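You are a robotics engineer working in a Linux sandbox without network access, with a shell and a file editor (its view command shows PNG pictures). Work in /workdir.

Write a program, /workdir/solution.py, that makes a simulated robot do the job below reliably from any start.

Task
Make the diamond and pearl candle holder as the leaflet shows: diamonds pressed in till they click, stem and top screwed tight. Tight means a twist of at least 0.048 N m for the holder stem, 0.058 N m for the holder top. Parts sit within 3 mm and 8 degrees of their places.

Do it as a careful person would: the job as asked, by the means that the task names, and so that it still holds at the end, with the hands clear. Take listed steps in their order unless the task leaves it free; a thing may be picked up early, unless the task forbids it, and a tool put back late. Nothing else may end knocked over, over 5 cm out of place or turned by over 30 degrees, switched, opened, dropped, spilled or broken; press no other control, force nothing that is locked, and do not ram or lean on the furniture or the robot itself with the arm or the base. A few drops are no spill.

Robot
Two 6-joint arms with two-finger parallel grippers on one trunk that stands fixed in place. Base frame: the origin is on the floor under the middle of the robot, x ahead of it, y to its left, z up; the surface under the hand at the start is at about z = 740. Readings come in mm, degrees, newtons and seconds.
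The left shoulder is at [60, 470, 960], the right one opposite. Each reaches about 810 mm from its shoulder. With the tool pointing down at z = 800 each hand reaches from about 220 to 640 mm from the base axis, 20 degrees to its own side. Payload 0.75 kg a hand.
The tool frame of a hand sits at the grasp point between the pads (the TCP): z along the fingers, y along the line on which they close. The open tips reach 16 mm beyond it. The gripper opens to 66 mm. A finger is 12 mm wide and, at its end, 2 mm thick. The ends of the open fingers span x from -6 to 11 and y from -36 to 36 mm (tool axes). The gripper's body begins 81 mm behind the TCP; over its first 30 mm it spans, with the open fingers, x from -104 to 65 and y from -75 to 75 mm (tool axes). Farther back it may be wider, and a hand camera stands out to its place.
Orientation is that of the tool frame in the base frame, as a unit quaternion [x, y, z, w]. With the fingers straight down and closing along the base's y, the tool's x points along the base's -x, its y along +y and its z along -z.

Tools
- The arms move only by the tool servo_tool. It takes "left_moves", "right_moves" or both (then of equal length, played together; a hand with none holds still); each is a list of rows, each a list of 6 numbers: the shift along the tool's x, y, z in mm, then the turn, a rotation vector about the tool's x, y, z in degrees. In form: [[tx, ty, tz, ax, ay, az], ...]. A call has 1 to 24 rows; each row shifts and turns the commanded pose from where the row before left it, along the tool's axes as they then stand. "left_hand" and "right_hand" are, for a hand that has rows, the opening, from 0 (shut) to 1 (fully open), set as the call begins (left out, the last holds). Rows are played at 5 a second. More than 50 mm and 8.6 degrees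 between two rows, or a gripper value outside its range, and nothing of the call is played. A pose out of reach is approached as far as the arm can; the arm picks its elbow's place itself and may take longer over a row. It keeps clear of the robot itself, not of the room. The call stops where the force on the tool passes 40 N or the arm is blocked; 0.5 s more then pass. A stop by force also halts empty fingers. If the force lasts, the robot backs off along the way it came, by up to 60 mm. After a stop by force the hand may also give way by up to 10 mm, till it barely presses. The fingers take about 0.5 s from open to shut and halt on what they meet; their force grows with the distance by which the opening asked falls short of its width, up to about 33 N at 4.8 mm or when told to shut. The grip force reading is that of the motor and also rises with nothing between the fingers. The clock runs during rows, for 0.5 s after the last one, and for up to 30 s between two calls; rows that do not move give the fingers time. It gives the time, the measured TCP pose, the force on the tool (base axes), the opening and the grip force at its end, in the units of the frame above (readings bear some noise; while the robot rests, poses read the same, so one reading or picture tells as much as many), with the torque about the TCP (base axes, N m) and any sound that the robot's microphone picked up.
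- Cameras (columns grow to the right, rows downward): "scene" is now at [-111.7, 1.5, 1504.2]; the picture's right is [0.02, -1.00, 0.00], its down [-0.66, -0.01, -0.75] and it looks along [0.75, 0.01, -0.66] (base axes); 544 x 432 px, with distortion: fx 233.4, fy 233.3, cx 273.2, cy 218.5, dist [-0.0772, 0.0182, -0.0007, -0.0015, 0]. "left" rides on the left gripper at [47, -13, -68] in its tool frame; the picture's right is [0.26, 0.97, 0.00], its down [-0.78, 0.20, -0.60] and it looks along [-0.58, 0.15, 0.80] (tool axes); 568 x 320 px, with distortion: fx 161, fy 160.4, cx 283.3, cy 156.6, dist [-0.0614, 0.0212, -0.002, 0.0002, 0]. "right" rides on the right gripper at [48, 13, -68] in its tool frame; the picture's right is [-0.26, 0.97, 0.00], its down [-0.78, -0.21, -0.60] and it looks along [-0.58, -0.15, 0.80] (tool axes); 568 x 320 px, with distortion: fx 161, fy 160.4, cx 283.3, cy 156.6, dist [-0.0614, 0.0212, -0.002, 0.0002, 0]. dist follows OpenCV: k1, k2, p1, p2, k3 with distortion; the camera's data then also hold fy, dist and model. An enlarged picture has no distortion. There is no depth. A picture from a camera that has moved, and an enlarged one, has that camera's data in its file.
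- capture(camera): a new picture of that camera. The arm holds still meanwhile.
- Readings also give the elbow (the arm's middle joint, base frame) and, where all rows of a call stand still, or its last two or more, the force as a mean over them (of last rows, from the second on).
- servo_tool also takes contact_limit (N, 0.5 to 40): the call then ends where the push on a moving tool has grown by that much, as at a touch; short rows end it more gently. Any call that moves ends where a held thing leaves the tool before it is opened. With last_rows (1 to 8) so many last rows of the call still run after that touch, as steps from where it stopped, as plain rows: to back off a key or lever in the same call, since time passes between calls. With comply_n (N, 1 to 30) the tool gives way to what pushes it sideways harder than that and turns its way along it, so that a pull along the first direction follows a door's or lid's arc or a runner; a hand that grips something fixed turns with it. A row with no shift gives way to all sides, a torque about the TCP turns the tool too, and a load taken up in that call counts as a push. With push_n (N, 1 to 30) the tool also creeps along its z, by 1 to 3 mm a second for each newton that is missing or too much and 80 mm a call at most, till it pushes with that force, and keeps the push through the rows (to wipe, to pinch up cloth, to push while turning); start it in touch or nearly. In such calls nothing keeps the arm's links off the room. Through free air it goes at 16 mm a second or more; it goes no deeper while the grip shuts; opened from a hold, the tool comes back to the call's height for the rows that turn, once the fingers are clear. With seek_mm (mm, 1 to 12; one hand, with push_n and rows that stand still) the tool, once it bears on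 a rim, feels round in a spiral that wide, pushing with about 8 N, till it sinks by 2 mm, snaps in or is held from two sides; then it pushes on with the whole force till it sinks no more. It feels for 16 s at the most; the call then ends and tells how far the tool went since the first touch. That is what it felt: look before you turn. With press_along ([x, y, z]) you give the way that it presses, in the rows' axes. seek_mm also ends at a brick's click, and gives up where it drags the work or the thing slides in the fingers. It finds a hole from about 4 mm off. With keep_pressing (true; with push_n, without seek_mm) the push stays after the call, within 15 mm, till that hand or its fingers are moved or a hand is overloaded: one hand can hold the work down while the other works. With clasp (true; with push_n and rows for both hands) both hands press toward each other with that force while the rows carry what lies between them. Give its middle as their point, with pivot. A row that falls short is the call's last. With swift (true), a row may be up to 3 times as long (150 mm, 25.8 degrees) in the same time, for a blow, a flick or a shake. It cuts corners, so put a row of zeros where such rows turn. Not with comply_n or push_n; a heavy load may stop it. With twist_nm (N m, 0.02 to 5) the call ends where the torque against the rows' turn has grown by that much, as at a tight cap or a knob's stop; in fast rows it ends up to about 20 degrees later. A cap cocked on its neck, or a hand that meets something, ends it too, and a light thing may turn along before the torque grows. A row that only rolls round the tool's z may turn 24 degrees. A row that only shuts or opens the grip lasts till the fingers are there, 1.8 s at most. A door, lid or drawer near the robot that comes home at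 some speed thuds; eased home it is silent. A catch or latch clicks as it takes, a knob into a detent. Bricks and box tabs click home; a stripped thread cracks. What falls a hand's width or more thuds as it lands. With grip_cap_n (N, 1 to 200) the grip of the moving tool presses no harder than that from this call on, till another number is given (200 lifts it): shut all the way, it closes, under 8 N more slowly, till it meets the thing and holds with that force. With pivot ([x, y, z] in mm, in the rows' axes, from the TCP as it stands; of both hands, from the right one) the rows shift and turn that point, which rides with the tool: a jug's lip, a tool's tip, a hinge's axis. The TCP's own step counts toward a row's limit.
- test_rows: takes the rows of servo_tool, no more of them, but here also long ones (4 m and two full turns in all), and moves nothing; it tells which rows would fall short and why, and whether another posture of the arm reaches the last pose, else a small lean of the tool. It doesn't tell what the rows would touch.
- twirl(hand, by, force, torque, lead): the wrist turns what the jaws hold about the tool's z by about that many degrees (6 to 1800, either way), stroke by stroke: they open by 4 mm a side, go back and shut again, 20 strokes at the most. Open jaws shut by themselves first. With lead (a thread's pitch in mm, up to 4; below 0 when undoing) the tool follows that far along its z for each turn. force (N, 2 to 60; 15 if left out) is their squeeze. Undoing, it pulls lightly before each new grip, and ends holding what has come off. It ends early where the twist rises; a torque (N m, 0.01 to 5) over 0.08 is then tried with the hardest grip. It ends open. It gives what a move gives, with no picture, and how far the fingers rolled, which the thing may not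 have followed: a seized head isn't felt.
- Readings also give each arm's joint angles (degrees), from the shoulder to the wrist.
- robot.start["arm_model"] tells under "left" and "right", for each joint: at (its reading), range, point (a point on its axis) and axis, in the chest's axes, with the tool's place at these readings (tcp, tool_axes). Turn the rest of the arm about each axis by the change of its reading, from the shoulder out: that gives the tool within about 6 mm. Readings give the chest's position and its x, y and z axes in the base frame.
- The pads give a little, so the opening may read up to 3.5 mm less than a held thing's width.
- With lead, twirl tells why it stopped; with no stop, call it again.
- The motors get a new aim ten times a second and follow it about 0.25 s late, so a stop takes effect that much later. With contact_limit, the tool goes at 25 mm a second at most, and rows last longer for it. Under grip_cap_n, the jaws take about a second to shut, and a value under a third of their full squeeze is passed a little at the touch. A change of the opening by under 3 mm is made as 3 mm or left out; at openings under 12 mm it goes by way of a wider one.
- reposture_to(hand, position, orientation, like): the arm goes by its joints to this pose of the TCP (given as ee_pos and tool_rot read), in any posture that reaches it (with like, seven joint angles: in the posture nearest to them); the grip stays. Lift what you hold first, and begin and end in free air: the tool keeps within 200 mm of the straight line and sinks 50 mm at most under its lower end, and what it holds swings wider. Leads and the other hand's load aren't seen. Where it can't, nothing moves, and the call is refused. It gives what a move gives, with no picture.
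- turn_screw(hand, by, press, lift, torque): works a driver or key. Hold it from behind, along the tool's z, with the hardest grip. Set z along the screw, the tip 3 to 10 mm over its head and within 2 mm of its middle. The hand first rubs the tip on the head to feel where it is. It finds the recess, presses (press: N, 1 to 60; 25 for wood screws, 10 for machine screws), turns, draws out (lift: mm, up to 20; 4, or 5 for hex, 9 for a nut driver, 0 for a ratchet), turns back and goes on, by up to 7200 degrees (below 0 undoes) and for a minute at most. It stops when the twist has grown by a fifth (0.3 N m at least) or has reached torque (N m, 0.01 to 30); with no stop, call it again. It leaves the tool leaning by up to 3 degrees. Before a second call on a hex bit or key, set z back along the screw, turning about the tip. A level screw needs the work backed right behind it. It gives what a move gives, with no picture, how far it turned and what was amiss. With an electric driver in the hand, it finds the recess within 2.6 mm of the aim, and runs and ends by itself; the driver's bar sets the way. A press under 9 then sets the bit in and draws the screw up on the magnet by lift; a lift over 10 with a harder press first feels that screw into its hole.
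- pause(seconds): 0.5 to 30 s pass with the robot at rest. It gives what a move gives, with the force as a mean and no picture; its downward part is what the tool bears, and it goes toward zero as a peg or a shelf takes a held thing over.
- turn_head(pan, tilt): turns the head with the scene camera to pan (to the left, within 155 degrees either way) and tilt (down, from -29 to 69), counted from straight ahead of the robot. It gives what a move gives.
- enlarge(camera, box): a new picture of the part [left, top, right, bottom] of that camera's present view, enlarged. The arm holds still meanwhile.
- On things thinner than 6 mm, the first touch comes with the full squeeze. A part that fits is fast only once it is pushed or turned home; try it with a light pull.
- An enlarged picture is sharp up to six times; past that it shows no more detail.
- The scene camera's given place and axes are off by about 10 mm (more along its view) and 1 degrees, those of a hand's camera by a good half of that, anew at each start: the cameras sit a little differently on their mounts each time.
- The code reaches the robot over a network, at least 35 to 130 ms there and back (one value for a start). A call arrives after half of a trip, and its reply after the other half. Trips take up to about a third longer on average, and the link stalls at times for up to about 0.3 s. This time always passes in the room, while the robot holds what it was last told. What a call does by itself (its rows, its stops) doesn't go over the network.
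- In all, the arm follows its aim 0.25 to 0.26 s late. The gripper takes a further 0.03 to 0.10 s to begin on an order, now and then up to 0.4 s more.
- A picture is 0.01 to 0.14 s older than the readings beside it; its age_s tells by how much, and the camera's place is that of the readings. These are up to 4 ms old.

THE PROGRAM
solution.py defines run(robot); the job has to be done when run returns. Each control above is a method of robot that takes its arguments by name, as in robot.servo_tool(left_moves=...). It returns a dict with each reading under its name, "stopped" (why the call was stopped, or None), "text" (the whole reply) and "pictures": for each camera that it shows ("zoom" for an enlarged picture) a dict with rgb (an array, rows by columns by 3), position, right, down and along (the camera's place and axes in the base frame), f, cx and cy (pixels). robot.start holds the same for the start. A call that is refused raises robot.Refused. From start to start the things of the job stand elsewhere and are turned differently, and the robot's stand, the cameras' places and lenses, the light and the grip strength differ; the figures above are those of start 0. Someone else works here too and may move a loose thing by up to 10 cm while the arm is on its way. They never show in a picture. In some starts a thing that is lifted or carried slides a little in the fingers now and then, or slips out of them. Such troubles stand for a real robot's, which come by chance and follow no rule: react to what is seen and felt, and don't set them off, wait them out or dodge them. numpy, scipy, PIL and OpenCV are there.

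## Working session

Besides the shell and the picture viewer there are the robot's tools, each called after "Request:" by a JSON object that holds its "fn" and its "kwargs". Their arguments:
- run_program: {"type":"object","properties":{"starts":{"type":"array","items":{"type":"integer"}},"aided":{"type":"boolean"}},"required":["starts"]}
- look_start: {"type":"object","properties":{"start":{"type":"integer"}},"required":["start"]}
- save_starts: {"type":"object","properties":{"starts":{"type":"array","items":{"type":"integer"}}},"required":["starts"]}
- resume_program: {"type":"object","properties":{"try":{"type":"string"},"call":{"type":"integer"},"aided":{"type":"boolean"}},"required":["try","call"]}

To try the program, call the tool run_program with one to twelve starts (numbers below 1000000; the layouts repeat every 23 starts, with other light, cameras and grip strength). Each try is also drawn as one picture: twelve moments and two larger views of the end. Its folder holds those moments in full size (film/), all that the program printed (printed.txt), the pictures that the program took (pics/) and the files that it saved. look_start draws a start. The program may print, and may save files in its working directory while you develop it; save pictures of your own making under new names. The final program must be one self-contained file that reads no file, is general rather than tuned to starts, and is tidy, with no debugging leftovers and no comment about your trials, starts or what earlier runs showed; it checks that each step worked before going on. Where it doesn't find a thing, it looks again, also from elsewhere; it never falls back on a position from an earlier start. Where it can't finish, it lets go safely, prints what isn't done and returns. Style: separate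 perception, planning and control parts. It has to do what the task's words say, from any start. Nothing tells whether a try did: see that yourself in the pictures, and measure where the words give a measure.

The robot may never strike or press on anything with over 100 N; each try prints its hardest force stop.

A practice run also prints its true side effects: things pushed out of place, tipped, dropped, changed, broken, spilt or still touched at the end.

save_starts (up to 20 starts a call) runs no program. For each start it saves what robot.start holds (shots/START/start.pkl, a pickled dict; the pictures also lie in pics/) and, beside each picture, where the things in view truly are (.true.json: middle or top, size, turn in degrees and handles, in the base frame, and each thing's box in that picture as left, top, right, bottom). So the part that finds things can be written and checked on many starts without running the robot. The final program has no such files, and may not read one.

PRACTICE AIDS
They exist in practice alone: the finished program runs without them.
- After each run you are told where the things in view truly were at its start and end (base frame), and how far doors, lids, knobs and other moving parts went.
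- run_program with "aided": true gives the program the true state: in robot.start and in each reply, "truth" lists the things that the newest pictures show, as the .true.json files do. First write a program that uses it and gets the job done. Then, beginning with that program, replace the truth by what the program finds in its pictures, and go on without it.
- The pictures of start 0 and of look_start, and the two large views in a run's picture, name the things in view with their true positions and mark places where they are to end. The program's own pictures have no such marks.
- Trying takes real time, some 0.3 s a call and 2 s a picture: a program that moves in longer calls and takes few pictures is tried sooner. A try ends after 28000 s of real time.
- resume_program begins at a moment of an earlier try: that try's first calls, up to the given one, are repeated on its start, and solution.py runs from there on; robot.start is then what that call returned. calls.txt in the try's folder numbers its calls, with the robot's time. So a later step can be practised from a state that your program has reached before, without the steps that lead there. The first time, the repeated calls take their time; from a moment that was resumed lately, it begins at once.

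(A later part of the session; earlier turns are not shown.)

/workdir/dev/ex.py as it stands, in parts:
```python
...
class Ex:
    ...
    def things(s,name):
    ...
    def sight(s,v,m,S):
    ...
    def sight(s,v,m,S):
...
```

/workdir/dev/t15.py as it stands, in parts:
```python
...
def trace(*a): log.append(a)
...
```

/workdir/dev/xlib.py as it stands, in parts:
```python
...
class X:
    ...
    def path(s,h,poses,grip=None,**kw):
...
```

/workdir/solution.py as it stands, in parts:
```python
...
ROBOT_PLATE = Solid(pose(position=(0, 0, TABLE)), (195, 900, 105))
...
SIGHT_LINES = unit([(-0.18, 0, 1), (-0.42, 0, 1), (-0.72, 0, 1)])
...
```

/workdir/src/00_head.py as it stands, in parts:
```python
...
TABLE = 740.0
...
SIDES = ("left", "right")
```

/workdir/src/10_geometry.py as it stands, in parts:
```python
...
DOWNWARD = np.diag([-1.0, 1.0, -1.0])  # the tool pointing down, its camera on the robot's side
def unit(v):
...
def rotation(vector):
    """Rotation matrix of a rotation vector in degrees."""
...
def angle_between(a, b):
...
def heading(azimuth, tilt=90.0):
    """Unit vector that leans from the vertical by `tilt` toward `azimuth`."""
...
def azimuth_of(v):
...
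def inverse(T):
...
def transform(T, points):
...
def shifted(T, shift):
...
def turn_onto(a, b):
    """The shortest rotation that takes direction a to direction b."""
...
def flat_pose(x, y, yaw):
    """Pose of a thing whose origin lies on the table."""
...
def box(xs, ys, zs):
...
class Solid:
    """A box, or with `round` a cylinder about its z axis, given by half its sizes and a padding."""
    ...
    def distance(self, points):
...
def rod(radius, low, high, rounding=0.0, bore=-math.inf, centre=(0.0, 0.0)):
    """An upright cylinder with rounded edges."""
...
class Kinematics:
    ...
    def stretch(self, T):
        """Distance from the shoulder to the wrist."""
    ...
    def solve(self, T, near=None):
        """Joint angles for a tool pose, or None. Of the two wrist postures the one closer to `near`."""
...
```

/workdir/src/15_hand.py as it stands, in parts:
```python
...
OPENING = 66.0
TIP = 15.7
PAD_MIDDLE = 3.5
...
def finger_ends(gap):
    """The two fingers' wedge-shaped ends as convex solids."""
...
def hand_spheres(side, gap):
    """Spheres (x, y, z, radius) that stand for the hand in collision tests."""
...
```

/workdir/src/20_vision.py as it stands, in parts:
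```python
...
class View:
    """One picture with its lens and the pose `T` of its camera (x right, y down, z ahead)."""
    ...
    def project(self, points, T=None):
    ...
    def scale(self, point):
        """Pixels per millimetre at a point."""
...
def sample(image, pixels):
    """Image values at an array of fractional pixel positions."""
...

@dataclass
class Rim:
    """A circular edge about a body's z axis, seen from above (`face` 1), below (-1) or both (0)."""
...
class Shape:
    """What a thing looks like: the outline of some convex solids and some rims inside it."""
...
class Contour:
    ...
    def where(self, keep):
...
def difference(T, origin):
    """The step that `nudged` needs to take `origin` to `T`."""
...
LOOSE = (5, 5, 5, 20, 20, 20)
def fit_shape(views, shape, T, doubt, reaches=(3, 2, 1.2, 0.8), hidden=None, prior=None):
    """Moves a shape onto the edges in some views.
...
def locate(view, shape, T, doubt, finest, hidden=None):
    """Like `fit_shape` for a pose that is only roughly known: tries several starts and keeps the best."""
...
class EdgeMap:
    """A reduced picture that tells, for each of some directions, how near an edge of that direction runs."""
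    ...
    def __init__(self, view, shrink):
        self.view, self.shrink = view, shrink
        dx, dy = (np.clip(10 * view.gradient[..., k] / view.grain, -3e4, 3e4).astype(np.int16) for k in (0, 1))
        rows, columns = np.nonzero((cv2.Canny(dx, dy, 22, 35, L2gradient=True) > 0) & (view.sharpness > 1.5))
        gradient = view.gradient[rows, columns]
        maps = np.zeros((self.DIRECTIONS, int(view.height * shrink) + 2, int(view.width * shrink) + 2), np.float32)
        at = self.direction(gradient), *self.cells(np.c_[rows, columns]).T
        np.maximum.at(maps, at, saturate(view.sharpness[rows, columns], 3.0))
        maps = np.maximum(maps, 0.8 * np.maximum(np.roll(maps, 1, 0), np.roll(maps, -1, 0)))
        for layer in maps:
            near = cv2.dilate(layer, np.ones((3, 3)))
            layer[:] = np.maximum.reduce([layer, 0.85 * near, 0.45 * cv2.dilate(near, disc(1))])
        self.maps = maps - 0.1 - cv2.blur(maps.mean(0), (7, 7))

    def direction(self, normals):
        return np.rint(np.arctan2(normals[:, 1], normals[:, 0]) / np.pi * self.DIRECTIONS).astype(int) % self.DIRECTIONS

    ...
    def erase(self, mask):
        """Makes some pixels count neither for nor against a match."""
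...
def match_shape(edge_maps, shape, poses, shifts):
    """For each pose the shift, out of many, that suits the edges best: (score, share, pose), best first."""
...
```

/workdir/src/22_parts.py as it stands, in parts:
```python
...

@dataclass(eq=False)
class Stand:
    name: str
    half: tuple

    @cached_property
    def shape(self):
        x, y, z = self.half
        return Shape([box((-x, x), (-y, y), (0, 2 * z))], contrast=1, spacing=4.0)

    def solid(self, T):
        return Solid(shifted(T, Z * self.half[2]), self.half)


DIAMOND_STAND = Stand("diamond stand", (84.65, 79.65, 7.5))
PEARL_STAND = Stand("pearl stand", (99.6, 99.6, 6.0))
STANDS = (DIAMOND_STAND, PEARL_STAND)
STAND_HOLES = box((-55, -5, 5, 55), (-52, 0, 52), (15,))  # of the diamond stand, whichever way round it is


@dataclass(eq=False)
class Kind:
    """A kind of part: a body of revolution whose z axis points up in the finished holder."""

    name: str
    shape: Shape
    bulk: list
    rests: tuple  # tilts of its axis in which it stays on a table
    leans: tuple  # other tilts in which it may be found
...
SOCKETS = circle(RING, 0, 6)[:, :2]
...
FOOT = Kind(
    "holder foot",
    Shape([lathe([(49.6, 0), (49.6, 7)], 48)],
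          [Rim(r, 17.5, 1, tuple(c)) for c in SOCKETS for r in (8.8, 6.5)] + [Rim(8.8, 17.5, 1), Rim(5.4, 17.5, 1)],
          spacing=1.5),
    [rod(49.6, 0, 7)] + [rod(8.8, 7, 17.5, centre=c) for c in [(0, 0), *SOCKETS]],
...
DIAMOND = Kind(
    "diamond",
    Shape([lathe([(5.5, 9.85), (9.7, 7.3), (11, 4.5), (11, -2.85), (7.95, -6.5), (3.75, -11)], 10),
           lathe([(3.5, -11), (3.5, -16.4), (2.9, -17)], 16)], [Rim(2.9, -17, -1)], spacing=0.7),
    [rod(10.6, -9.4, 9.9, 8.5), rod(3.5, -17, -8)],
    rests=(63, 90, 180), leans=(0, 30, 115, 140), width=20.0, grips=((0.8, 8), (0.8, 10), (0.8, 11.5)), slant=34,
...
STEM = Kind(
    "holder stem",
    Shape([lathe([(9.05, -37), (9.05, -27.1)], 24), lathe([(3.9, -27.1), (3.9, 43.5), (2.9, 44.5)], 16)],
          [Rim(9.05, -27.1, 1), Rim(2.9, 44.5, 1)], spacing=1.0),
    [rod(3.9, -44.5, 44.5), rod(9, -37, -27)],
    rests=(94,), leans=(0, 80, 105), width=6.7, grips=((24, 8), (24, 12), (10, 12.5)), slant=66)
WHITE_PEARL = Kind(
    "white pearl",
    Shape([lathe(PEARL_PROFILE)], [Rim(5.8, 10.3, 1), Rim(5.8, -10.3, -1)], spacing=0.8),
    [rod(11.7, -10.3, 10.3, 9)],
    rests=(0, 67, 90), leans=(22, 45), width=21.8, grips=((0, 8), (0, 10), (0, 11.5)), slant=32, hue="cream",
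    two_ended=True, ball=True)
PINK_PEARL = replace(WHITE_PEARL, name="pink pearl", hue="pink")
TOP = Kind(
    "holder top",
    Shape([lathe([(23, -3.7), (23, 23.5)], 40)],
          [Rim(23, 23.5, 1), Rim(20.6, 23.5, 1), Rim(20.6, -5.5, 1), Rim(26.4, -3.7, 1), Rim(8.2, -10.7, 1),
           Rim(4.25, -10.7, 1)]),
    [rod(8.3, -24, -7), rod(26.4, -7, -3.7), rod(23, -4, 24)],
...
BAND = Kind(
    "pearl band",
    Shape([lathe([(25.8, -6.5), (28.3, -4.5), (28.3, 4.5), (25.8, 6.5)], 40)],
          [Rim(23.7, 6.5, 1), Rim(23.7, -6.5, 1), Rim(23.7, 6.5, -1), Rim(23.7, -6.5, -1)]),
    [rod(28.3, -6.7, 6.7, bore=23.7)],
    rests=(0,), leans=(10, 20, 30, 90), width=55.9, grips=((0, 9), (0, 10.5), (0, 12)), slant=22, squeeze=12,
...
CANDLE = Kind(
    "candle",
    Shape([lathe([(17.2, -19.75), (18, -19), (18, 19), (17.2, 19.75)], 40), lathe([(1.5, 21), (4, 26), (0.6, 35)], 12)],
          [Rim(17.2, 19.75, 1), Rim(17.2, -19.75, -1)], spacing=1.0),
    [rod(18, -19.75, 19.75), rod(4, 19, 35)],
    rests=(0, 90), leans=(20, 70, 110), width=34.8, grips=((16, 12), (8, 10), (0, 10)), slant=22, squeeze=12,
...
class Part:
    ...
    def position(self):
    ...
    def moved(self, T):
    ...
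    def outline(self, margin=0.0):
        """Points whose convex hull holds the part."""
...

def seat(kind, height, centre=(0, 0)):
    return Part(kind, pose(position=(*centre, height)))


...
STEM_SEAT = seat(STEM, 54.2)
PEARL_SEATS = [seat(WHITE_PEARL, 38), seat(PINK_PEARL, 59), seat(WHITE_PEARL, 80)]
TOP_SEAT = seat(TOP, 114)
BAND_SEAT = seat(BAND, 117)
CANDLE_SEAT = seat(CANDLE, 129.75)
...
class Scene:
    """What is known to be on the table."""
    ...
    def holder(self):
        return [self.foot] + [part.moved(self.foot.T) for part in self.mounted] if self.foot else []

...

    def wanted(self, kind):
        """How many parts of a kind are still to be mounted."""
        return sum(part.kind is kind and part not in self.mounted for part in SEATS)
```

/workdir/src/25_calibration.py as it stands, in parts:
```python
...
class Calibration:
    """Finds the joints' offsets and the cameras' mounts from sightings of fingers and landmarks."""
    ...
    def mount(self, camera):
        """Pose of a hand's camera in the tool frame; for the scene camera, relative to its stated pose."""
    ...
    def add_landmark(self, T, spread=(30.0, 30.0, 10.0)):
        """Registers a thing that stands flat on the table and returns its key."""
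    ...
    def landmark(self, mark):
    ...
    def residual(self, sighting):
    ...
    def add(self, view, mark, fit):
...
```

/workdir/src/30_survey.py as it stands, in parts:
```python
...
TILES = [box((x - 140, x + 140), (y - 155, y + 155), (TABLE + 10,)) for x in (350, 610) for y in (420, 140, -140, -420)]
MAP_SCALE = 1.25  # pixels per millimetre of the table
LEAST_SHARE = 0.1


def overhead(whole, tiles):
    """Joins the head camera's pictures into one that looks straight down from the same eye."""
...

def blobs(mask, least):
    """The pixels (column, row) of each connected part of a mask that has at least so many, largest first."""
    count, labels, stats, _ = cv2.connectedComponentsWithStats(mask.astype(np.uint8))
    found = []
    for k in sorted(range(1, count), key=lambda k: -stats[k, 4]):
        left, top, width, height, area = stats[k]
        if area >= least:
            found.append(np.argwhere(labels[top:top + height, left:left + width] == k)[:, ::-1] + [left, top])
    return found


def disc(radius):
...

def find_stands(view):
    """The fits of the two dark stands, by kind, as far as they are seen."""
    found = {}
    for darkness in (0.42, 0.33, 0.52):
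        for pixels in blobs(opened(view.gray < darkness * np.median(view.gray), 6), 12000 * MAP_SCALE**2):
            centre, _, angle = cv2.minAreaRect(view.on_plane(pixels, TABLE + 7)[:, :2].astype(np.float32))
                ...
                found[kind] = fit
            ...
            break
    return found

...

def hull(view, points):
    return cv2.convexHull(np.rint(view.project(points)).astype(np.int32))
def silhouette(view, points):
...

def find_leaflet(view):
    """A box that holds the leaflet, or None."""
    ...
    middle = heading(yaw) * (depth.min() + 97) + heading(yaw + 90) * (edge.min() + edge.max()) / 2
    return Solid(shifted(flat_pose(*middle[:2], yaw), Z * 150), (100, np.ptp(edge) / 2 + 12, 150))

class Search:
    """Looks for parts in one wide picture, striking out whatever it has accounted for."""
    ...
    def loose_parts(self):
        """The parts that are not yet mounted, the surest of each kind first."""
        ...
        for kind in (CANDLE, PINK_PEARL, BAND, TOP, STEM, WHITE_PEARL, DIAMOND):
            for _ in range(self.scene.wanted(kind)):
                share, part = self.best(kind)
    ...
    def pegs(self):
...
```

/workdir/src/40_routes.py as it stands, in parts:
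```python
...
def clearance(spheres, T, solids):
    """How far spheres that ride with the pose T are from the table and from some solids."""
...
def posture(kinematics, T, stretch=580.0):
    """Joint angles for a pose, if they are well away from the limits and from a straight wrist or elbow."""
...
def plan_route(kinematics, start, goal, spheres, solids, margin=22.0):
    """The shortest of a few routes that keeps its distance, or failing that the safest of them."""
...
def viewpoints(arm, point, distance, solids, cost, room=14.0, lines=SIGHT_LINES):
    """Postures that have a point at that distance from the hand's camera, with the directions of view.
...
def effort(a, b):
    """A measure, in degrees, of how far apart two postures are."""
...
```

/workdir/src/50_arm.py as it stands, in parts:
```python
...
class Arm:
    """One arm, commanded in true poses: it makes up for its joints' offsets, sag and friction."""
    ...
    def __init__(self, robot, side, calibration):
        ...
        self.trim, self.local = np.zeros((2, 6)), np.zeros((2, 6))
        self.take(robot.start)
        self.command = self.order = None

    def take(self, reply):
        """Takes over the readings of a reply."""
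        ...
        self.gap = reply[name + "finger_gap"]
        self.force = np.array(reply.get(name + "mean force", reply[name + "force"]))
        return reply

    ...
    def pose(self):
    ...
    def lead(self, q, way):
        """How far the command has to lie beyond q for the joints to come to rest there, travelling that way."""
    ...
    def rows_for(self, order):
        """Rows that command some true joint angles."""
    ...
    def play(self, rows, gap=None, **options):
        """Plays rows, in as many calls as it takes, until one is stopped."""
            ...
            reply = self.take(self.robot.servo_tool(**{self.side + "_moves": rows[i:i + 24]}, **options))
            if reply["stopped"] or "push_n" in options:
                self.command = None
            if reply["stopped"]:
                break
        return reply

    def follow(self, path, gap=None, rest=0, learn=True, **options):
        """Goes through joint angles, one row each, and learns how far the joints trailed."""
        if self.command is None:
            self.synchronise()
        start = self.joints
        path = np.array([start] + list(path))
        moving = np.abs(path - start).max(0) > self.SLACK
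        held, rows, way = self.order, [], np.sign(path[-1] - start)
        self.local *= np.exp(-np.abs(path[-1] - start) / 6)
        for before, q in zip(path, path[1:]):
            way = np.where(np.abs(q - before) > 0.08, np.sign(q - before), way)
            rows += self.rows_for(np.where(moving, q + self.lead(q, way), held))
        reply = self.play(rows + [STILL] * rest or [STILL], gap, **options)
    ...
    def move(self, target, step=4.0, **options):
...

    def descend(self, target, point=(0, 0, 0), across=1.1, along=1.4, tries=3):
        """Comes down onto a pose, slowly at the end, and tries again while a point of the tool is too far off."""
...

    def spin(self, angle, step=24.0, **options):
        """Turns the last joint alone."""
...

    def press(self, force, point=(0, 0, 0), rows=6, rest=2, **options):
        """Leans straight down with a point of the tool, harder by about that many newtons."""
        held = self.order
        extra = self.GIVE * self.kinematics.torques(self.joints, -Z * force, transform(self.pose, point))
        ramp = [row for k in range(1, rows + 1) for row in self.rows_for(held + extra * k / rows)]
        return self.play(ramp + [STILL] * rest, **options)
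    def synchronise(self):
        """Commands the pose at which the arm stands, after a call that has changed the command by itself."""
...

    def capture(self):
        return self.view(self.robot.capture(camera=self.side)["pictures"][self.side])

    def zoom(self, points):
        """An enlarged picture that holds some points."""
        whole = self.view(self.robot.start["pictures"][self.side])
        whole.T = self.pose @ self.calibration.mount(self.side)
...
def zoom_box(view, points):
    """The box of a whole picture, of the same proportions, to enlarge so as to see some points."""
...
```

```bash
cd /workdir; python3 - <<'E'
p='src/30_survey.py'; s=open(p).read()
s=s.replace("(100, np.ptp(edge) / 2 + 12, 150))","(100, max(np.ptp(edge) / 2, 420 - np.ptp(edge) / 2) + 12, 150))").replace("LEAST_SHARE = 0.1\n","LEAST_SHARE = 0.11  # of an outline that has to match for a closer look to be worth while\n")
open(p,'w').write(s)
p='src/22_parts.py'; s=open(p).read()
a=s.index("def seat(kind"); b=s.index("@dataclass\nclass Scene")
s=s[:a]+'''@dataclass(eq=False)
class Seat(Part):
    """A part's place in the foot's frame."""

    mouth: float  # height at which the part's lower end first meets the holder
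    proud: float  # how far above its place the part is let go

    @property
    def entry(self):
        """How far above its place the part first meets the holder."""
        return self.mouth + self.kind.height(0) - self.T[2, 3]


DIAMOND_SEATS = [Seat(DIAMOND, pose(position=(*centre, 26.5)), 17.5, 1.3) for centre in SOCKETS]
STEM_SEAT, *PEARL_SEATS, TOP_SEAT, BAND_SEAT, CANDLE_SEAT = (
    Seat(kind, pose(position=Z * height), mouth, proud) for kind, height, mouth, proud in (
        (STEM, 54.2, 17.5, 3.8),
        (WHITE_PEARL, 38.0, 99.0, 1.5),
        (PINK_PEARL, 59.0, 99.0, 1.5),
        (WHITE_PEARL, 80.0, 99.0, 1.5),
        (TOP, 114.0, 99.0, 4.0),
        (BAND, 117.0, 138.0, 1.5),
        (CANDLE, 129.75, 138.0, 1.2),
    ))
SEATS = [*DIAMOND_SEATS, STEM_SEAT, *PEARL_SEATS, TOP_SEAT, BAND_SEAT, CANDLE_SEAT]  # in the leaflet's order


'''+s[b:]
s=s.replace('''    def wanted(self, kind):
        """How many parts of a kind are still to be mounted."""
        return sum(part.kind is kind and part not in self.mounted for part in SEATS)
''','''    def free_seats(self, kind):
        return [seat for seat in SEATS if seat.kind is kind and seat not in self.mounted]
''').replace("[part.moved(self.foot.T) for part in self.mounted]","[seat.moved(self.foot.T) for seat in self.mounted]")
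open(p,'w').write(s)
p='src/30_survey.py'; s=open(p).read(); s=s.replace("for _ in range(self.scene.wanted(kind)):","for _ in self.scene.free_seats(kind):"); open(p,'w').write(s)
p='src/20_vision.py'; s=open(p).read()
s=s.replace('''        self.maps = maps - 0.1 - cv2.blur(maps.mean(0), (7, 7))
''','''        self.maps = maps - 0.1 - cv2.blur(maps.mean(0), (7, 7))
        for end in finger_ends(view.gap) if view.hand is not None else ():
            self.erase(cv2.dilate(silhouette(view, transform(view.hand, end)).astype(np.uint8), disc(3)))
''')
t=open('src/30_survey.py').read()
a=t.index("def blobs("); b=t.index("def find_stands"); c=t.index("def hull("); d=t.index("def find_leaflet")
helpers=t[a:b]+t[c:d]; t=t[:a]+t[b:c]+t[d:]; open('src/30_survey.py','w').write(t)
s=s.replace("@dataclass\nclass Rim:",helpers+"@dataclass\nclass Rim:")
open(p,'w').write(s)
E
cat > src/35_closeups.py <<'E'
# ======================================================================================
# Perception: exact poses, from the hands' cameras
# ======================================================================================


def edge_maps(views, point, cell):
    return [EdgeMap(view, min(1 / (cell * view.scale(point)), 1.0)) for view in views]


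def grid(span, step):
    return np.arange(-round(span / step), round(span / step) + 1) * step


def spins(kind):
    """Turns about its own axis after which a part looks different."""
    return [pose(rotation(Z * spin)) for spin in ((0, 9, 18, 27) if kind is DIAMOND else (0,))]


def blocked(eye, points, solids):
    """Which points some solids hide."""
    length = np.linalg.norm(eye - points, axis=1)
    rays, hidden = (eye - points) / length[:, None], np.zeros(len(points), bool)
    for solid in solids:
        size = math.hypot(solid.half[0], solid.half[2]) + solid.padding + 1
        offset = solid.T[:3, 3] - points
        along = (offset * rays).sum(1)
        near = np.nonzero((offset**2).sum(1) - along**2 < size**2)[0]
        steps = np.clip(along[near, None] + grid(size, 2.5), 0.5, length[near, None])
        samples = points[near, None] + rays[near, None] * steps[..., None]
        hidden[near] |= (solid.distance(samples.reshape(-1, 3)).reshape(steps.shape) < 1.0).any(1)
    return hidden


@dataclass
class Group:
    """The shape of some parts that are joined, as far as they and other parts leave it in sight."""

    parts: list
    others: list

    def contour(self, view, T):
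        eye, pieces = transform(inverse(T), view.eye), []
        for part in self.parts:
            contour = part.kind.shape.contour(view, T @ part.T)
            contour.points = transform(part.T, contour.points)
            screens = [solid for other in self.parts + self.others if other is not part for solid in other.screens()]
            pieces.append(contour.where(~blocked(eye, contour.points, screens)))
        return Contour(*map(np.concatenate, zip(*[vars(piece).values() for piece in pieces])))


def measure_part(views, part, scene, span=13.0):
    """The fit of a part that is only roughly placed, from views in different directions."""
    kind, cell = part.kind, float(np.clip(part.kind.radius / 30, 0.55, 1.0))
    orientations = kind.orientations(max(4.2, kind.radius / 7))
    heights = grid(12, 1.0) if len(views) > 1 else (0,)
    shifts = box(grid(span, cell * 1.3), grid(span, cell * 1.3), heights)
    lowest = TABLE + min(map(kind.height, kind.rests)) - 3
    shifts = shifts[part.position[2] + shifts[:, 2] > min(lowest, part.position[2] - 1)]
    matches = match_shape(edge_maps(views, part.position, cell), kind.shape,
                          [pose(R, part.position) for R in orientations], shifts)
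    starts, turning = [T for score, _, T in matches[:3] if score >= 0.93 * matches[0][0]] or [matches[0][2]], 10.0
    holes = transform(scene.stands[DIAMOND_STAND], STAND_HOLES)
    if kind in (DIAMOND, STEM) and np.linalg.norm((holes - starts[0][:3, 3])[:, :2], axis=1).min() < 4:
        starts, turning = [next(T for _, _, T in matches if T[2, 2] > 0.99)], 0.3
    doubt = (turning, turning, 10, 3, 3, 3) if kind is not FOOT else (0.1, 0.1, 5, 3, 3, 3)
    reaches = np.array([3, 2, 1.3, 1]) * cell
    return max((fit_shape(views, kind.shape, T @ spin, doubt, reaches) for T in starts for spin in spins(kind)),
               key=lambda fit: fit.merit)


def is_pink(view, part):
    red, green, _ = np.median(view.rgb[silhouette(view, part.outline(-3))], axis=0)
    return red > 1.28 * green


def confirm_part(view, part, others=(), spread=1.5):
    """The fit of a part that is expected at a certain pose."""
    shape = Group([Part(part.kind, np.eye(4))], [other.moved(inverse(part.T)) for other in others])
    shifts = box(grid(2.5 * spread, 0.6), grid(2.5 * spread, 0.6), (0,))
    T = match_shape(edge_maps([view], part.position, 0.6), shape, [part.T], shifts)[0][2]
    doubt = (1, 1, 8, spread, spread, 0.5)
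    return max((fit_shape([view], shape, T @ spin, doubt, (1.5, 1, 0.7), prior=part.T @ spin) for spin in spins(part.kind)),
               key=lambda fit: fit.merit)


def measure_held(view, held):
    """The fit, in the tool's frame, of a part between the fingers, which may have slid or swung there."""
    kind, pads = held.kind, pose(position=(PAD_MIDDLE, 0, 9))
    poses = [view.hand @ pads @ pose(rotation(Y * swing)) @ inverse(pads) @ held.T for swing in grid(18, 3)]
    expected, R = view.hand @ held.T, view.hand[:3, :3]
    shifts = np.vstack([unit([1, 0, 0.55]) * slide + Y * side for slide in grid(8, 0.5) for side in grid(1, 0.5)])
    matches = match_shape(edge_maps([view], expected[:3, 3], 0.6), kind.shape, poses, shifts @ R.T)
    start = max(matches, key=lambda m: m[0] - 0.005 * abs(m[0]) * angle_between(m[2][:3, 2], expected[:3, 2]))[2]
    sideways = 8.0 if kind.ball else 2.0
    doubt = np.zeros((6, 6))
    doubt[:3, :3] = R @ np.diag([sideways, 6.0, sideways]) ** 2 @ R.T + 64 * np.outer(start[:3, 2], start[:3, 2])
    doubt[3:, 3:] = R @ np.diag([2.5, 0.6 if kind.ball else 1.0, 2.5]) ** 2 @ R.T
    fit = max((fit_shape([view], kind.shape, T @ spin, doubt, (2, 1.3, 0.9, 0.6, 0.5))
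               for T in (start, expected) for spin in spins(kind)), key=lambda fit: fit.merit)
    return replace(fit, T=inverse(view.hand) @ fit.T)


def measure_holder(view, scene, others=(), span=6.0):
    """The fit of the foot, from all that is mounted on it but the diamonds."""
    T = scene.foot.T
    solid, glassy = ([seat for seat in scene.mounted if (seat.kind is DIAMOND) == which] for which in (False, True))
    shape = Group([Part(FOOT, np.eye(4))] + solid, glassy + [other.moved(inverse(T)) for other in others])
    poses = [T @ pose(rotation(Z * turn)) for turn in grid(1.5 * span, 3)]
    start = match_shape(edge_maps([view], T[:3, 3], 0.8), shape, poses, box(grid(span, 0.8), grid(span, 0.8), (0,)))[0][2]
    start[2, 3] = TABLE
    return fit_shape([view], shape, start, (0.01, 0.01, 3, 3, 3, 0.8), (2, 1.4, 1, 0.7))


E
cat > src/45_grasps.py <<'E'
# ======================================================================================
# Planning: how to take a part, and how to put it down or in
# ======================================================================================

SITE = np.array([335.0, 0.0, TABLE])  # where both hands can work on the holder from straight above


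def cheapest(options, extra):
    """The best of some (cost, option) pairs, once a further cost that is slow to find has been added."""
    best = math.inf, None
    for cost, option in sorted(options, key=lambda pair: pair[0]):
        if cost >= best[0]:
            break
        best = min(best, (cost + extra(option), option), key=lambda pair: pair[0])
    return best


def stroke_cost(arm, T, back, gap, solids):
    """What speaks against a tool pose that is reached in a straight line from `back`."""
    q, before = posture(arm.kinematics, T), posture(arm.kinematics, shifted(T, back), 590)
    if q is None or before is None or np.abs(q - before).max() > 45:
        return math.inf
    spheres = hand_spheres(arm.side, round(gap))
    room = math.inf
    for share in (0, 0.15, 0.4, 1):
        room = min(room, clearance(spheres, shifted(T, back * share), solids))
        if room < -0.5:
            return math.inf
    awkward = max(arm.kinematics.stretch(T) - 545, 0) + max(32 - q[4], 0) + max(20 - arm.kinematics.margin(q), 0)
    return 6 * max(3 - room, 0) ** 2 + 0.4 * awkward + 0.03 * effort(q, arm.read_joints)


def carrying_poses(held, position, tilt):
    """Tool poses, all round, that have a held part at some place with its axis tilted by that much."""
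    axis = heading(0, tilt)
    R = turn_onto(held.axis, axis)
    if tilt > 0:
        R = max((rotation(axis * roll) @ R for roll in range(0, 360, 3)), key=lambda R: -R[2, 2])
    turned = [rotation(Z * azimuth) @ R for azimuth in range(0, 360, 10)]
    return [pose(R, position - R @ held.position) for R in turned]


def release_gap(kind):
    return min(kind.width + (8 if kind.ball else 11), OPENING)


def plan_mount(arm, held, seats, scene, gap=None):
    """The cost, and the seat and tool pose, of the best way to bring a held part to one of some seats."""
    options = []
    for seat in seats:
        place = transform(scene.foot.T, seat.position)
        nearness = 0.15 * (600 - np.linalg.norm(place - arm.kinematics.shoulder) + 100)
        options += [(nearness, (seat, T)) for T in carrying_poses(held, place + Z * seat.proud, 0)]
    solids, gap = scene.solids(), release_gap(held.kind) if gap is None else gap
    return cheapest(options, lambda o: stroke_cost(arm, o[1], Z * (o[0].entry + HOVER), gap, solids))


def free_spots(arm, scene, without=()):
    """Some free places on the table at which a hand can lean every way."""
    spots = box(range(300, 490, 30), arm.sign * np.arange(110, 530, 30), (TABLE + 10,))
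    room = np.min([solid.distance(spots) for solid in scene.solids(without)], axis=0)
    reach = np.linalg.norm((spots - arm.kinematics.shoulder)[:, :2], axis=1)
    crowded = np.maximum(170 - np.linalg.norm(spots - scene.foot.position, axis=1), 0)
    cost = 3 * np.maximum(75 - room, 0) + np.abs(reach - 410) + crowded + 1000 * (room < 40)
    return [spots[k] * [1, 1, 0] + Z * TABLE for k in np.argsort(cost)[:3]]


def plan_set_down(arm, held, rest, spots, solids):
    """The cost and tool pose of the best way to leave a held part on the table in one of its rests."""
    kind, options = held.kind, []
    for miss in (0, 8, -8, 16) if kind.ball else (0, 6):
        tilt = abs(rest + miss)
        for rank, spot in enumerate(spots):
            poses = carrying_poses(held, spot + Z * (kind.height(tilt) + 0.8), tilt)
            lean = angle_between(poses[0][:3, 2], -Z)
            if clearance(hand_spheres(arm.side, round(release_gap(kind))), poses[0], []) > 0.5:
                options += [(1.5 * abs(miss) + 6 * rank + max(lean - 30, 0), T) for T in poses]

    def extra(T):
        cost = stroke_cost(arm, T, Z * 35, release_gap(kind), solids)
        if rest and cost < math.inf:
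            part = held.moved(T)
            across = unit(np.cross(Z, part.axis))
            z = rotation(across * 40) @ -Z
            again = pose(np.c_[np.cross(-across, z), -across, z], part.position - 10 * z)
            cost += min(stroke_cost(arm, again, Z * 35, kind.width + 10, solids), 60)
        return cost

    return cheapest(options, extra)


def plan_rest(arm, held, spots, solids):
    """The cost and tool pose of the set-down that leaves a held part nearest to upright."""
    for rank, rest in enumerate(held.kind.rests):
        cost, T = plan_set_down(arm, held, rest, spots, solids)
        if T is not None:
            return 150 * (rank + 1) + cost / 2, T
    return math.inf, None


def plan_site(arm, held, scene):
    """The cost and tool pose of the best way to stand the foot where the work is done."""
    solids = scene.solids([scene.foot])
    sites = SITE + box(range(-30, 16, 15), range(-30, 31, 10), (0,))
    room = np.min([solid.distance(sites + Z * 8) for solid in solids], axis=0) - 50
    far = np.hypot(sites[:, 0] - arm.kinematics.shoulder[0], np.abs(sites[:, 1]) + abs(arm.kinematics.shoulder[1]))
    site = sites[np.argmax(2 * np.minimum(room, 25) - np.maximum(far - 548, 0) - 0.2 * np.linalg.norm(sites - SITE, axis=1))]
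    options = [(0.0, T) for T in carrying_poses(held, site + Z * 0.6, 0)]
    return cheapest(options, lambda T: stroke_cost(arm, T, Z * 35, release_gap(FOOT), solids))


def mountable(held):
    """Whether a part lies in the fingers so that it can be mounted as it is."""
    return angle_between(held.axis, -Z) <= held.kind.slant + 4 and abs(held.axis[1]) < 0.3


def upright_in_hand(held):
    """The same part, with its axis turned toward the wrist if either end will do."""
    flip = held.kind.two_ended and held.axis[2] > 0
    return Part(held.kind, held.T @ pose(rotation(X * 180))) if flip else held


@dataclass
class Grasp:
    tool: np.ndarray
    back: np.ndarray  # from there to where the approach begins
    held: Part  # in the tool's frame
    gap: float


def grasp_options(part):
    """Pairs of a cost and a grasp: the fingers close square to the axis, or on a ball in any direction."""
    kind = part.kind
    level = unit(np.cross(Z, part.axis) + 1e-9 * X)
    closings = [(0, rotation(part.axis * turn) @ level) for turn in range(0, 360, 10)]
    if kind.ball:
        closings += [(40, y) for y in map(heading, range(0, 360, 15)) if abs(y @ part.axis) > 0.25]
    top = part.outline()[:, 2].max()
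    for oblique, y in closings:
        down = unit(y * y[2] - Z)
        for pitch in (0, 8, 15, 20, 25, 30, 35, 39, 42, 45, 48) if abs(y[2]) < 0.45 else ():
            for z in {0: [down]}.get(pitch, [rotation(y * way * pitch) @ down for way in (1, -1)]):
                R = np.c_[np.cross(y, z), y, z]
                for rank, (height, depth) in enumerate(kind.grips):
                    T = pose(R, transform(part.T, Z * height) - R @ [PAD_MIDDLE, 0, depth])
                    back = -down * max(top - T[2, 3] + TIP + 10, 30)
                    cost = oblique + 40 * abs(y[2]) + 0.1 * pitch + 0.7 * max(pitch - 30, 0) + 5 * rank
                    for narrow, margin in enumerate((14, 8)):
                        held = upright_in_hand(part.moved(inverse(T)))
                        yield cost + 8 * narrow, Grasp(T, back, held, min(kind.width + margin, OPENING))


def plan_grasp(arm, part, scene):
    """The cost of the best grasp, counting what has to follow it, and that grasp."""
    kind, others, own = part.kind, scene.solids([part]), part.solids()
    spots, known = free_spots(arm, scene, [part])[:1], {}

    def sequel(held):
        if kind is FOOT:
            return plan_site(arm, held, scene)[0]
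        if mountable(held) and angle_between(held.axis, -Z) <= kind.slant:
            cost = plan_mount(arm, held, scene.free_seats(kind)[:2], scene)[0]
            if cost < math.inf:
                return cost / 4
        return plan_rest(arm, held, spots, others)[0]

    def least(held):
        """What follows costs at least this. A diamond's peg is in sight where it points toward the camera."""
        slant = angle_between(held.axis, -Z)
        if kind is FOOT or slant <= kind.slant:
            return 0.0, 0.6 * angle_between(held.axis, -heading(0, 20) if kind is DIAMOND else -Z)
        return 150.0 * (1 + sum(slant > rest + 66 for rest in kind.rests)), 0.0

    def extra(grasp):
        cost = stroke_cost(arm, grasp.tool, grasp.back, grasp.gap, others + own)
        if cost == math.inf or clearance(hand_spheres(arm.side, round(kind.width + 2)), grasp.tool, own) < -1.5:
            return math.inf
        key = tuple(np.rint(np.r_[grasp.held.axis * 25, grasp.held.position]))
        if key not in known:
            known[key] = sequel(grasp.held)
        return cost + max(known[key] - least(grasp.held)[0], 0)

    return cheapest([(cost + sum(least(grasp.held)), grasp) for cost, grasp in grasp_options(part)], extra)


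def settled(held):
    """How a part lies once the fingers have shut on it: between them, and square to them."""
    pads = np.array([PAD_MIDDLE, 0, 9])
    grip = held.position + held.axis * ((pads - held.position) @ held.axis) * (not held.kind.ball)
    turn = turn_onto(held.axis, unit(held.axis * [1, 0, 1])) if abs(held.axis[1]) < 0.25 else np.eye(3)
    return held.moved(pose(turn, grip * [1, 0, 1] - turn @ grip))


E
python3 - <<'E'
p='/workdir/src/45_grasps.py'; s=open(p).read()
s=s.replace("from straight above\n","from straight above\nHOVER = 14.0  # how far over the holder a part waits while both are measured\n",1); open(p,'w').write(s)
p='/workdir/src/50_arm.py'; s=open(p).read()
a=s.index("    def descend("); b=s.index("    def spin(")
s=s[:a]+'''    def descend(self, target, **options):
        """Comes onto a pose in a straight line, slowly at the end."""
        way = self.pose[:3, 3] - target[:3, 3]
        if np.linalg.norm(way) > 13:
            reply = self.move(shifted(target, unit(way) * 7), 7.0)
            if reply["stopped"]:
                return reply
        return self.move(target, 3.0, **options)

    def turn_about(self, point, angle, step, **options):
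        """Rolls the tool about a line along its z axis, keeping up whatever push it has."""
        start, q, rows = self.pose @ pose(position=point), self.joints, []
        ahead = self.order - q
        for part in np.linspace(0, angle, math.ceil(abs(angle) / step) + 1)[1:]:
            q = self.kinematics.solve(start @ pose(rotation(Z * part)) @ pose(position=-point), q)
            rows += self.rows_for(q + ahead)
        return self.play(rows, **options)

'''+s[s.index("    def press("):]
s=s.replace('''        self.take(robot.start)
''','''        self.held, self.heard = None, ""
        self.take(robot.start)
''').replace('''        self.force = np.array(reply.get(name + "mean force", reply[name + "force"]))
''','''        self.heard += str(reply.get("heard", ""))
''').replace('''        held = self.order
        extra =''','''        if self.command is None:
            self.synchronise()
        before = self.order
        extra =''').replace("self.rows_for(held + extra * k / rows)","self.rows_for(before + extra * k / rows)").replace("held, rows, way = self.order, [],","before, rows, way = self.order, [],").replace('''        for before, q in zip(path, path[1:]):
            way = np.where(np.abs(q - before) > 0.08, np.sign(q - before), way)
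            rows += self.rows_for(np.where(moving, q + self.lead(q, way), held))''','''        for last, q in zip(path, path[1:]):
            way = np.where(np.abs(q - last) > 0.08, np.sign(q - last), way)
            rows += self.rows_for(np.where(moving, q + self.lead(q, way), before))''')
s=s.replace('''if reply["stopped"] or "push_n" in options:
                self.command = None
            if reply["stopped"]:
                break''','''if reply["stopped"]:
                self.command = None
                break''')
s=s.replace('''    def capture(self):
        return self.view(self.robot.capture(camera=self.side)["pictures"][self.side])

''','')
s=s.replace('''        self.held, self.heard = None, ""
''','''        self.held, self.heard, self.lens = None, "", robot.start["pictures"][side]
''').replace("whole = self.view(self.robot.start[\"pictures\"][self.side])","whole = self.view(self.lens)")
open(p,'w').write(s)
E
cat > src/60_rig.py <<'E'
# ======================================================================================
# Control: getting about and looking
# ======================================================================================


class Trouble(Exception):
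    """A step did not go as planned and may be tried afresh."""


def check(reply, doing):
    if reply["stopped"]:
        raise Trouble(f"{doing}: {reply['stopped']}")


class Rig:
    """Both arms and all cameras, with what is known about them and about the table."""

    def __init__(self, robot):
        self.robot = robot
        self.calibration = Calibration(robot.start)
        self.arms = [Arm(robot, side, self.calibration) for side in SIDES]
        self.scene = Scene({}, [ROBOT_PLATE])

    def arms_for(self, point):
        return sorted(self.arms, key=lambda arm: np.linalg.norm(point - arm.kinematics.shoulder))

    def go(self, arm, q, gap=None, solids=None):
        """Takes an arm to a posture, keeping the hand and what it holds away from things."""
        if q is None:
            raise Trouble(f"a pose is out of the {arm.side} arm's reach")
        spheres = hand_spheres(arm.side, round(max(arm.gap, gap or 0)))
        spheres = spheres if arm.held is None else np.vstack([spheres, arm.held.spheres()])
        route = plan_route(arm.kinematics, arm.joints, q, spheres, solids or self.scene.solids())
        check(arm.follow(route, gap, rest=1), f"moving the {arm.side} arm")

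    def park(self, arm, solids=None):
        q = posture(arm.kinematics, pose(DOWNWARD, (290, 470 * arm.sign, 990)))
        if effort(q, arm.joints) > 8:
            self.go(arm, q, None if arm.held else OPENING, solids)

    def use(self, arm):
        """Gets the other arm out of this one's way."""
        for other in self.arms:
            if other is not arm:
                self.park(other)
        return arm

    def overview(self):
        """A picture of the whole table."""
        for arm in self.arms:
            self.park(arm)
        whole = self.calibration.place(View(self.robot.capture(camera="scene")["pictures"]["scene"], "scene"))
        replies = [self.robot.enlarge(camera="scene", box=zoom_box(whole, tile)) for tile in TILES]
        return overhead(whole, [self.calibration.place(View(r["pictures"]["zoom"], "scene")) for r in replies])

    def survey(self):
        """Finds the foot and the loose parts anew."""
        scene = self.scene
        search = Search(self.overview(), scene)
        if scene.foot is not None:
            fit = measure_holder(search.view, scene, span=8)
            trace("holder", round(fit.support, 2), fit.T[:3, 3] - scene.foot.position)
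        if scene.foot is None or fit.support < 0.3:
            share, foot = search.best(FOOT)
            trace("foot", round(share, 2), foot and foot.position)
            if foot is None:
                raise Trouble("the foot is not in sight")
            scene.foot = Part(FOOT, flat_pose(*foot.position[:2], azimuth_of(foot.T[:3, 0])))
        scene.loose, scene.pegs = search.loose_parts(), search.pegs()

    def look_at(self, arm, points, slopes, distance=110.0):
        """Close views of some points, one at each of some angles from the vertical and all well apart."""
        middle, views, directions = (points.min(0) + points.max(0)) / 2, [], []
        distance += np.linalg.norm(points - middle, axis=1).max() * 0.8
        for slope in slopes:
            now = arm.joints

            def cost(q, direction):
                apart = min((angle_between(direction, other) for other in directions), default=45)
                return 0.1 * effort(q, now) + abs(angle_between(direction, -Z) - slope) + 2 * max(45 - apart, 0)

            found = next(viewpoints(arm, middle, distance, self.scene.solids(), cost), None)
            if found is None:
                raise Trouble(f"the {arm.side} hand cannot get a close view")
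            self.go(arm, found[0], OPENING)
            views.append(arm.zoom(points))
            directions.append(found[1])
        return views

    def calibrate(self):
        """Finds the errors of all cameras and joints from pictures of the fingers and the two stands."""
        self.robot.turn_head(pan=0, tilt=48)
        view, scene = self.overview(), self.scene
        scene.walls = [ROBOT_PLATE, *filter(None, [find_leaflet(view)])]
        fits = find_stands(view)
        if len(fits) < len(STANDS):
            raise Trouble("a stand is not in sight")
        seen = {stand: inverse(view.T) @ fit.T for stand, fit in fits.items()}
        marks = {stand: self.calibration.add_landmark(fit.T) for stand, fit in fits.items()}
        for stand, mark in marks.items():
            self.calibration.add(view, mark, fit_shape([view], stand.shape, view.T @ seen[stand], LOOSE, (2, 1.5)))
        stem = rod(85, 0, 100).moved(self.calibration.landmark(marks[DIAMOND_STAND]))
        solids = scene.walls + [Solid(pose(position=(620, 0, TABLE)), (340, 700, 68)), stem]
        for arm in self.arms:
            self.sight_fingers(arm, view, solids)
            nearest = min(STANDS, key=lambda stand: np.linalg.norm(fits[stand].T[:3, 3] - arm.kinematics.shoulder))
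            self.sight_stand(arm, nearest, marks[nearest], solids)
            self.park(arm, solids)
        scene.stands = {stand: self.calibration.landmark(mark) for stand, mark in marks.items()}
        trace("residuals", [round(float(np.linalg.norm(self.calibration.residual(s))), 1) for s in self.calibration.sightings])

    def sight_fingers(self, arm, table, solids):
        """Looks at the hand's own fingertips where bare table lies behind them."""
        def upper_part(view, points):
            return transform(inverse(view.hand), points)[:, 2] < -15

        tips, eye = box((-8, 3, 14), (-50, -40, -28, 28, 40, 50), (-10, 5, 22)), self.calibration.mount(arm.side)[:3, 3]
        light = cv2.erode(np.minimum(table.gray / np.median(table.gray), 1), disc(12))

        def darkness(T):
            camera, rays = transform(T, eye), (tips - eye) @ T[:3, :3].T
            return -sample(light, table.project(camera + rays * (TABLE - camera[2]) / rays[:, 2:])[None]).mean()

        poses = [pose(rotation(Z * yaw) @ DOWNWARD, (x, y * arm.sign, 862))
                 for x in (300, 350, 400) for y in range(150, 500, 60) for yaw in range(0, 360, 30)]
        fits = []
        for T in sorted(poses, key=darkness):
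            q = posture(arm.kinematics, T)
            if q is None or clearance(hand_spheres(arm.side, OPENING), T, solids) < 20:
                continue
            self.go(arm, q, OPENING, solids)
            view = arm.zoom(transform(arm.pose, box((0,), (-52, 52), (-15, 30))))
            shape = Shape(finger_ends(view.gap), contrast=1, spacing=0.6)
            fit = locate(view, shape, view.hand, self.calibration.doubt(view, None), 0.5, upper_part)
            fit = fit_shape([view], shape, fit.T, LOOSE, (0.6, 0.5), upper_part)
            trace("fingers", arm.side, round(fit.support, 2), fit.count, difference(fit.T, view.hand))
            fits.append((fit.support * (np.linalg.norm(difference(fit.T, view.hand)[:3]) < 4.5), fit, view))
            if fits[-1][0] > 0.78 or len(fits) == 4:
                break
        support, fit, view = max(fits, key=lambda entry: entry[0], default=(0, None, None))
        if support < 0.55:
            raise Trouble(f"the {arm.side} hand's fingers were not made out")
        self.calibration.add(view, None, fit)

    def sight_stand(self, arm, stand, mark, solids, wanted=7):
        """Looks at a stand from postures that differ as much as they can."""
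        options = [q for distance in (280, 200) for q, direction in viewpoints(
            arm, self.calibration.landmark(mark)[:3, 3], distance, solids, lambda q, _: effort(q, arm.read_joints),
            22.0, SIGHT_LINES[:1]) if direction[2] < -0.6]
        tried, good = [], 0
        while options and good < wanted and len(tried) < 2 * wanted:
            tried.append(max(options, key=lambda q: min((effort(q, other) for other in tried), default=0)))
            self.go(arm, tried[-1], OPENING, solids)
            T = self.calibration.landmark(mark)
            view = arm.zoom(transform(T, stand.shape.solids[0] * (1.2 if good else 1.6)))
            fit = locate(view, stand.shape, T, self.calibration.doubt(view, mark), 1.5)
            fit = fit_shape([view], stand.shape, fit.T, LOOSE, (2, 1.5))
            trace("stand", arm.side, round(fit.support, 2), fit.count, difference(fit.T, T))
            if fit.support > 0.62 and fit.count > 80:
                self.calibration.add(view, mark, fit)
                good += 1
        if good < 4:
            raise Trouble(f"the {arm.side} hand's camera did not make out the {stand.name}")


E
```

```text
(no output)
```

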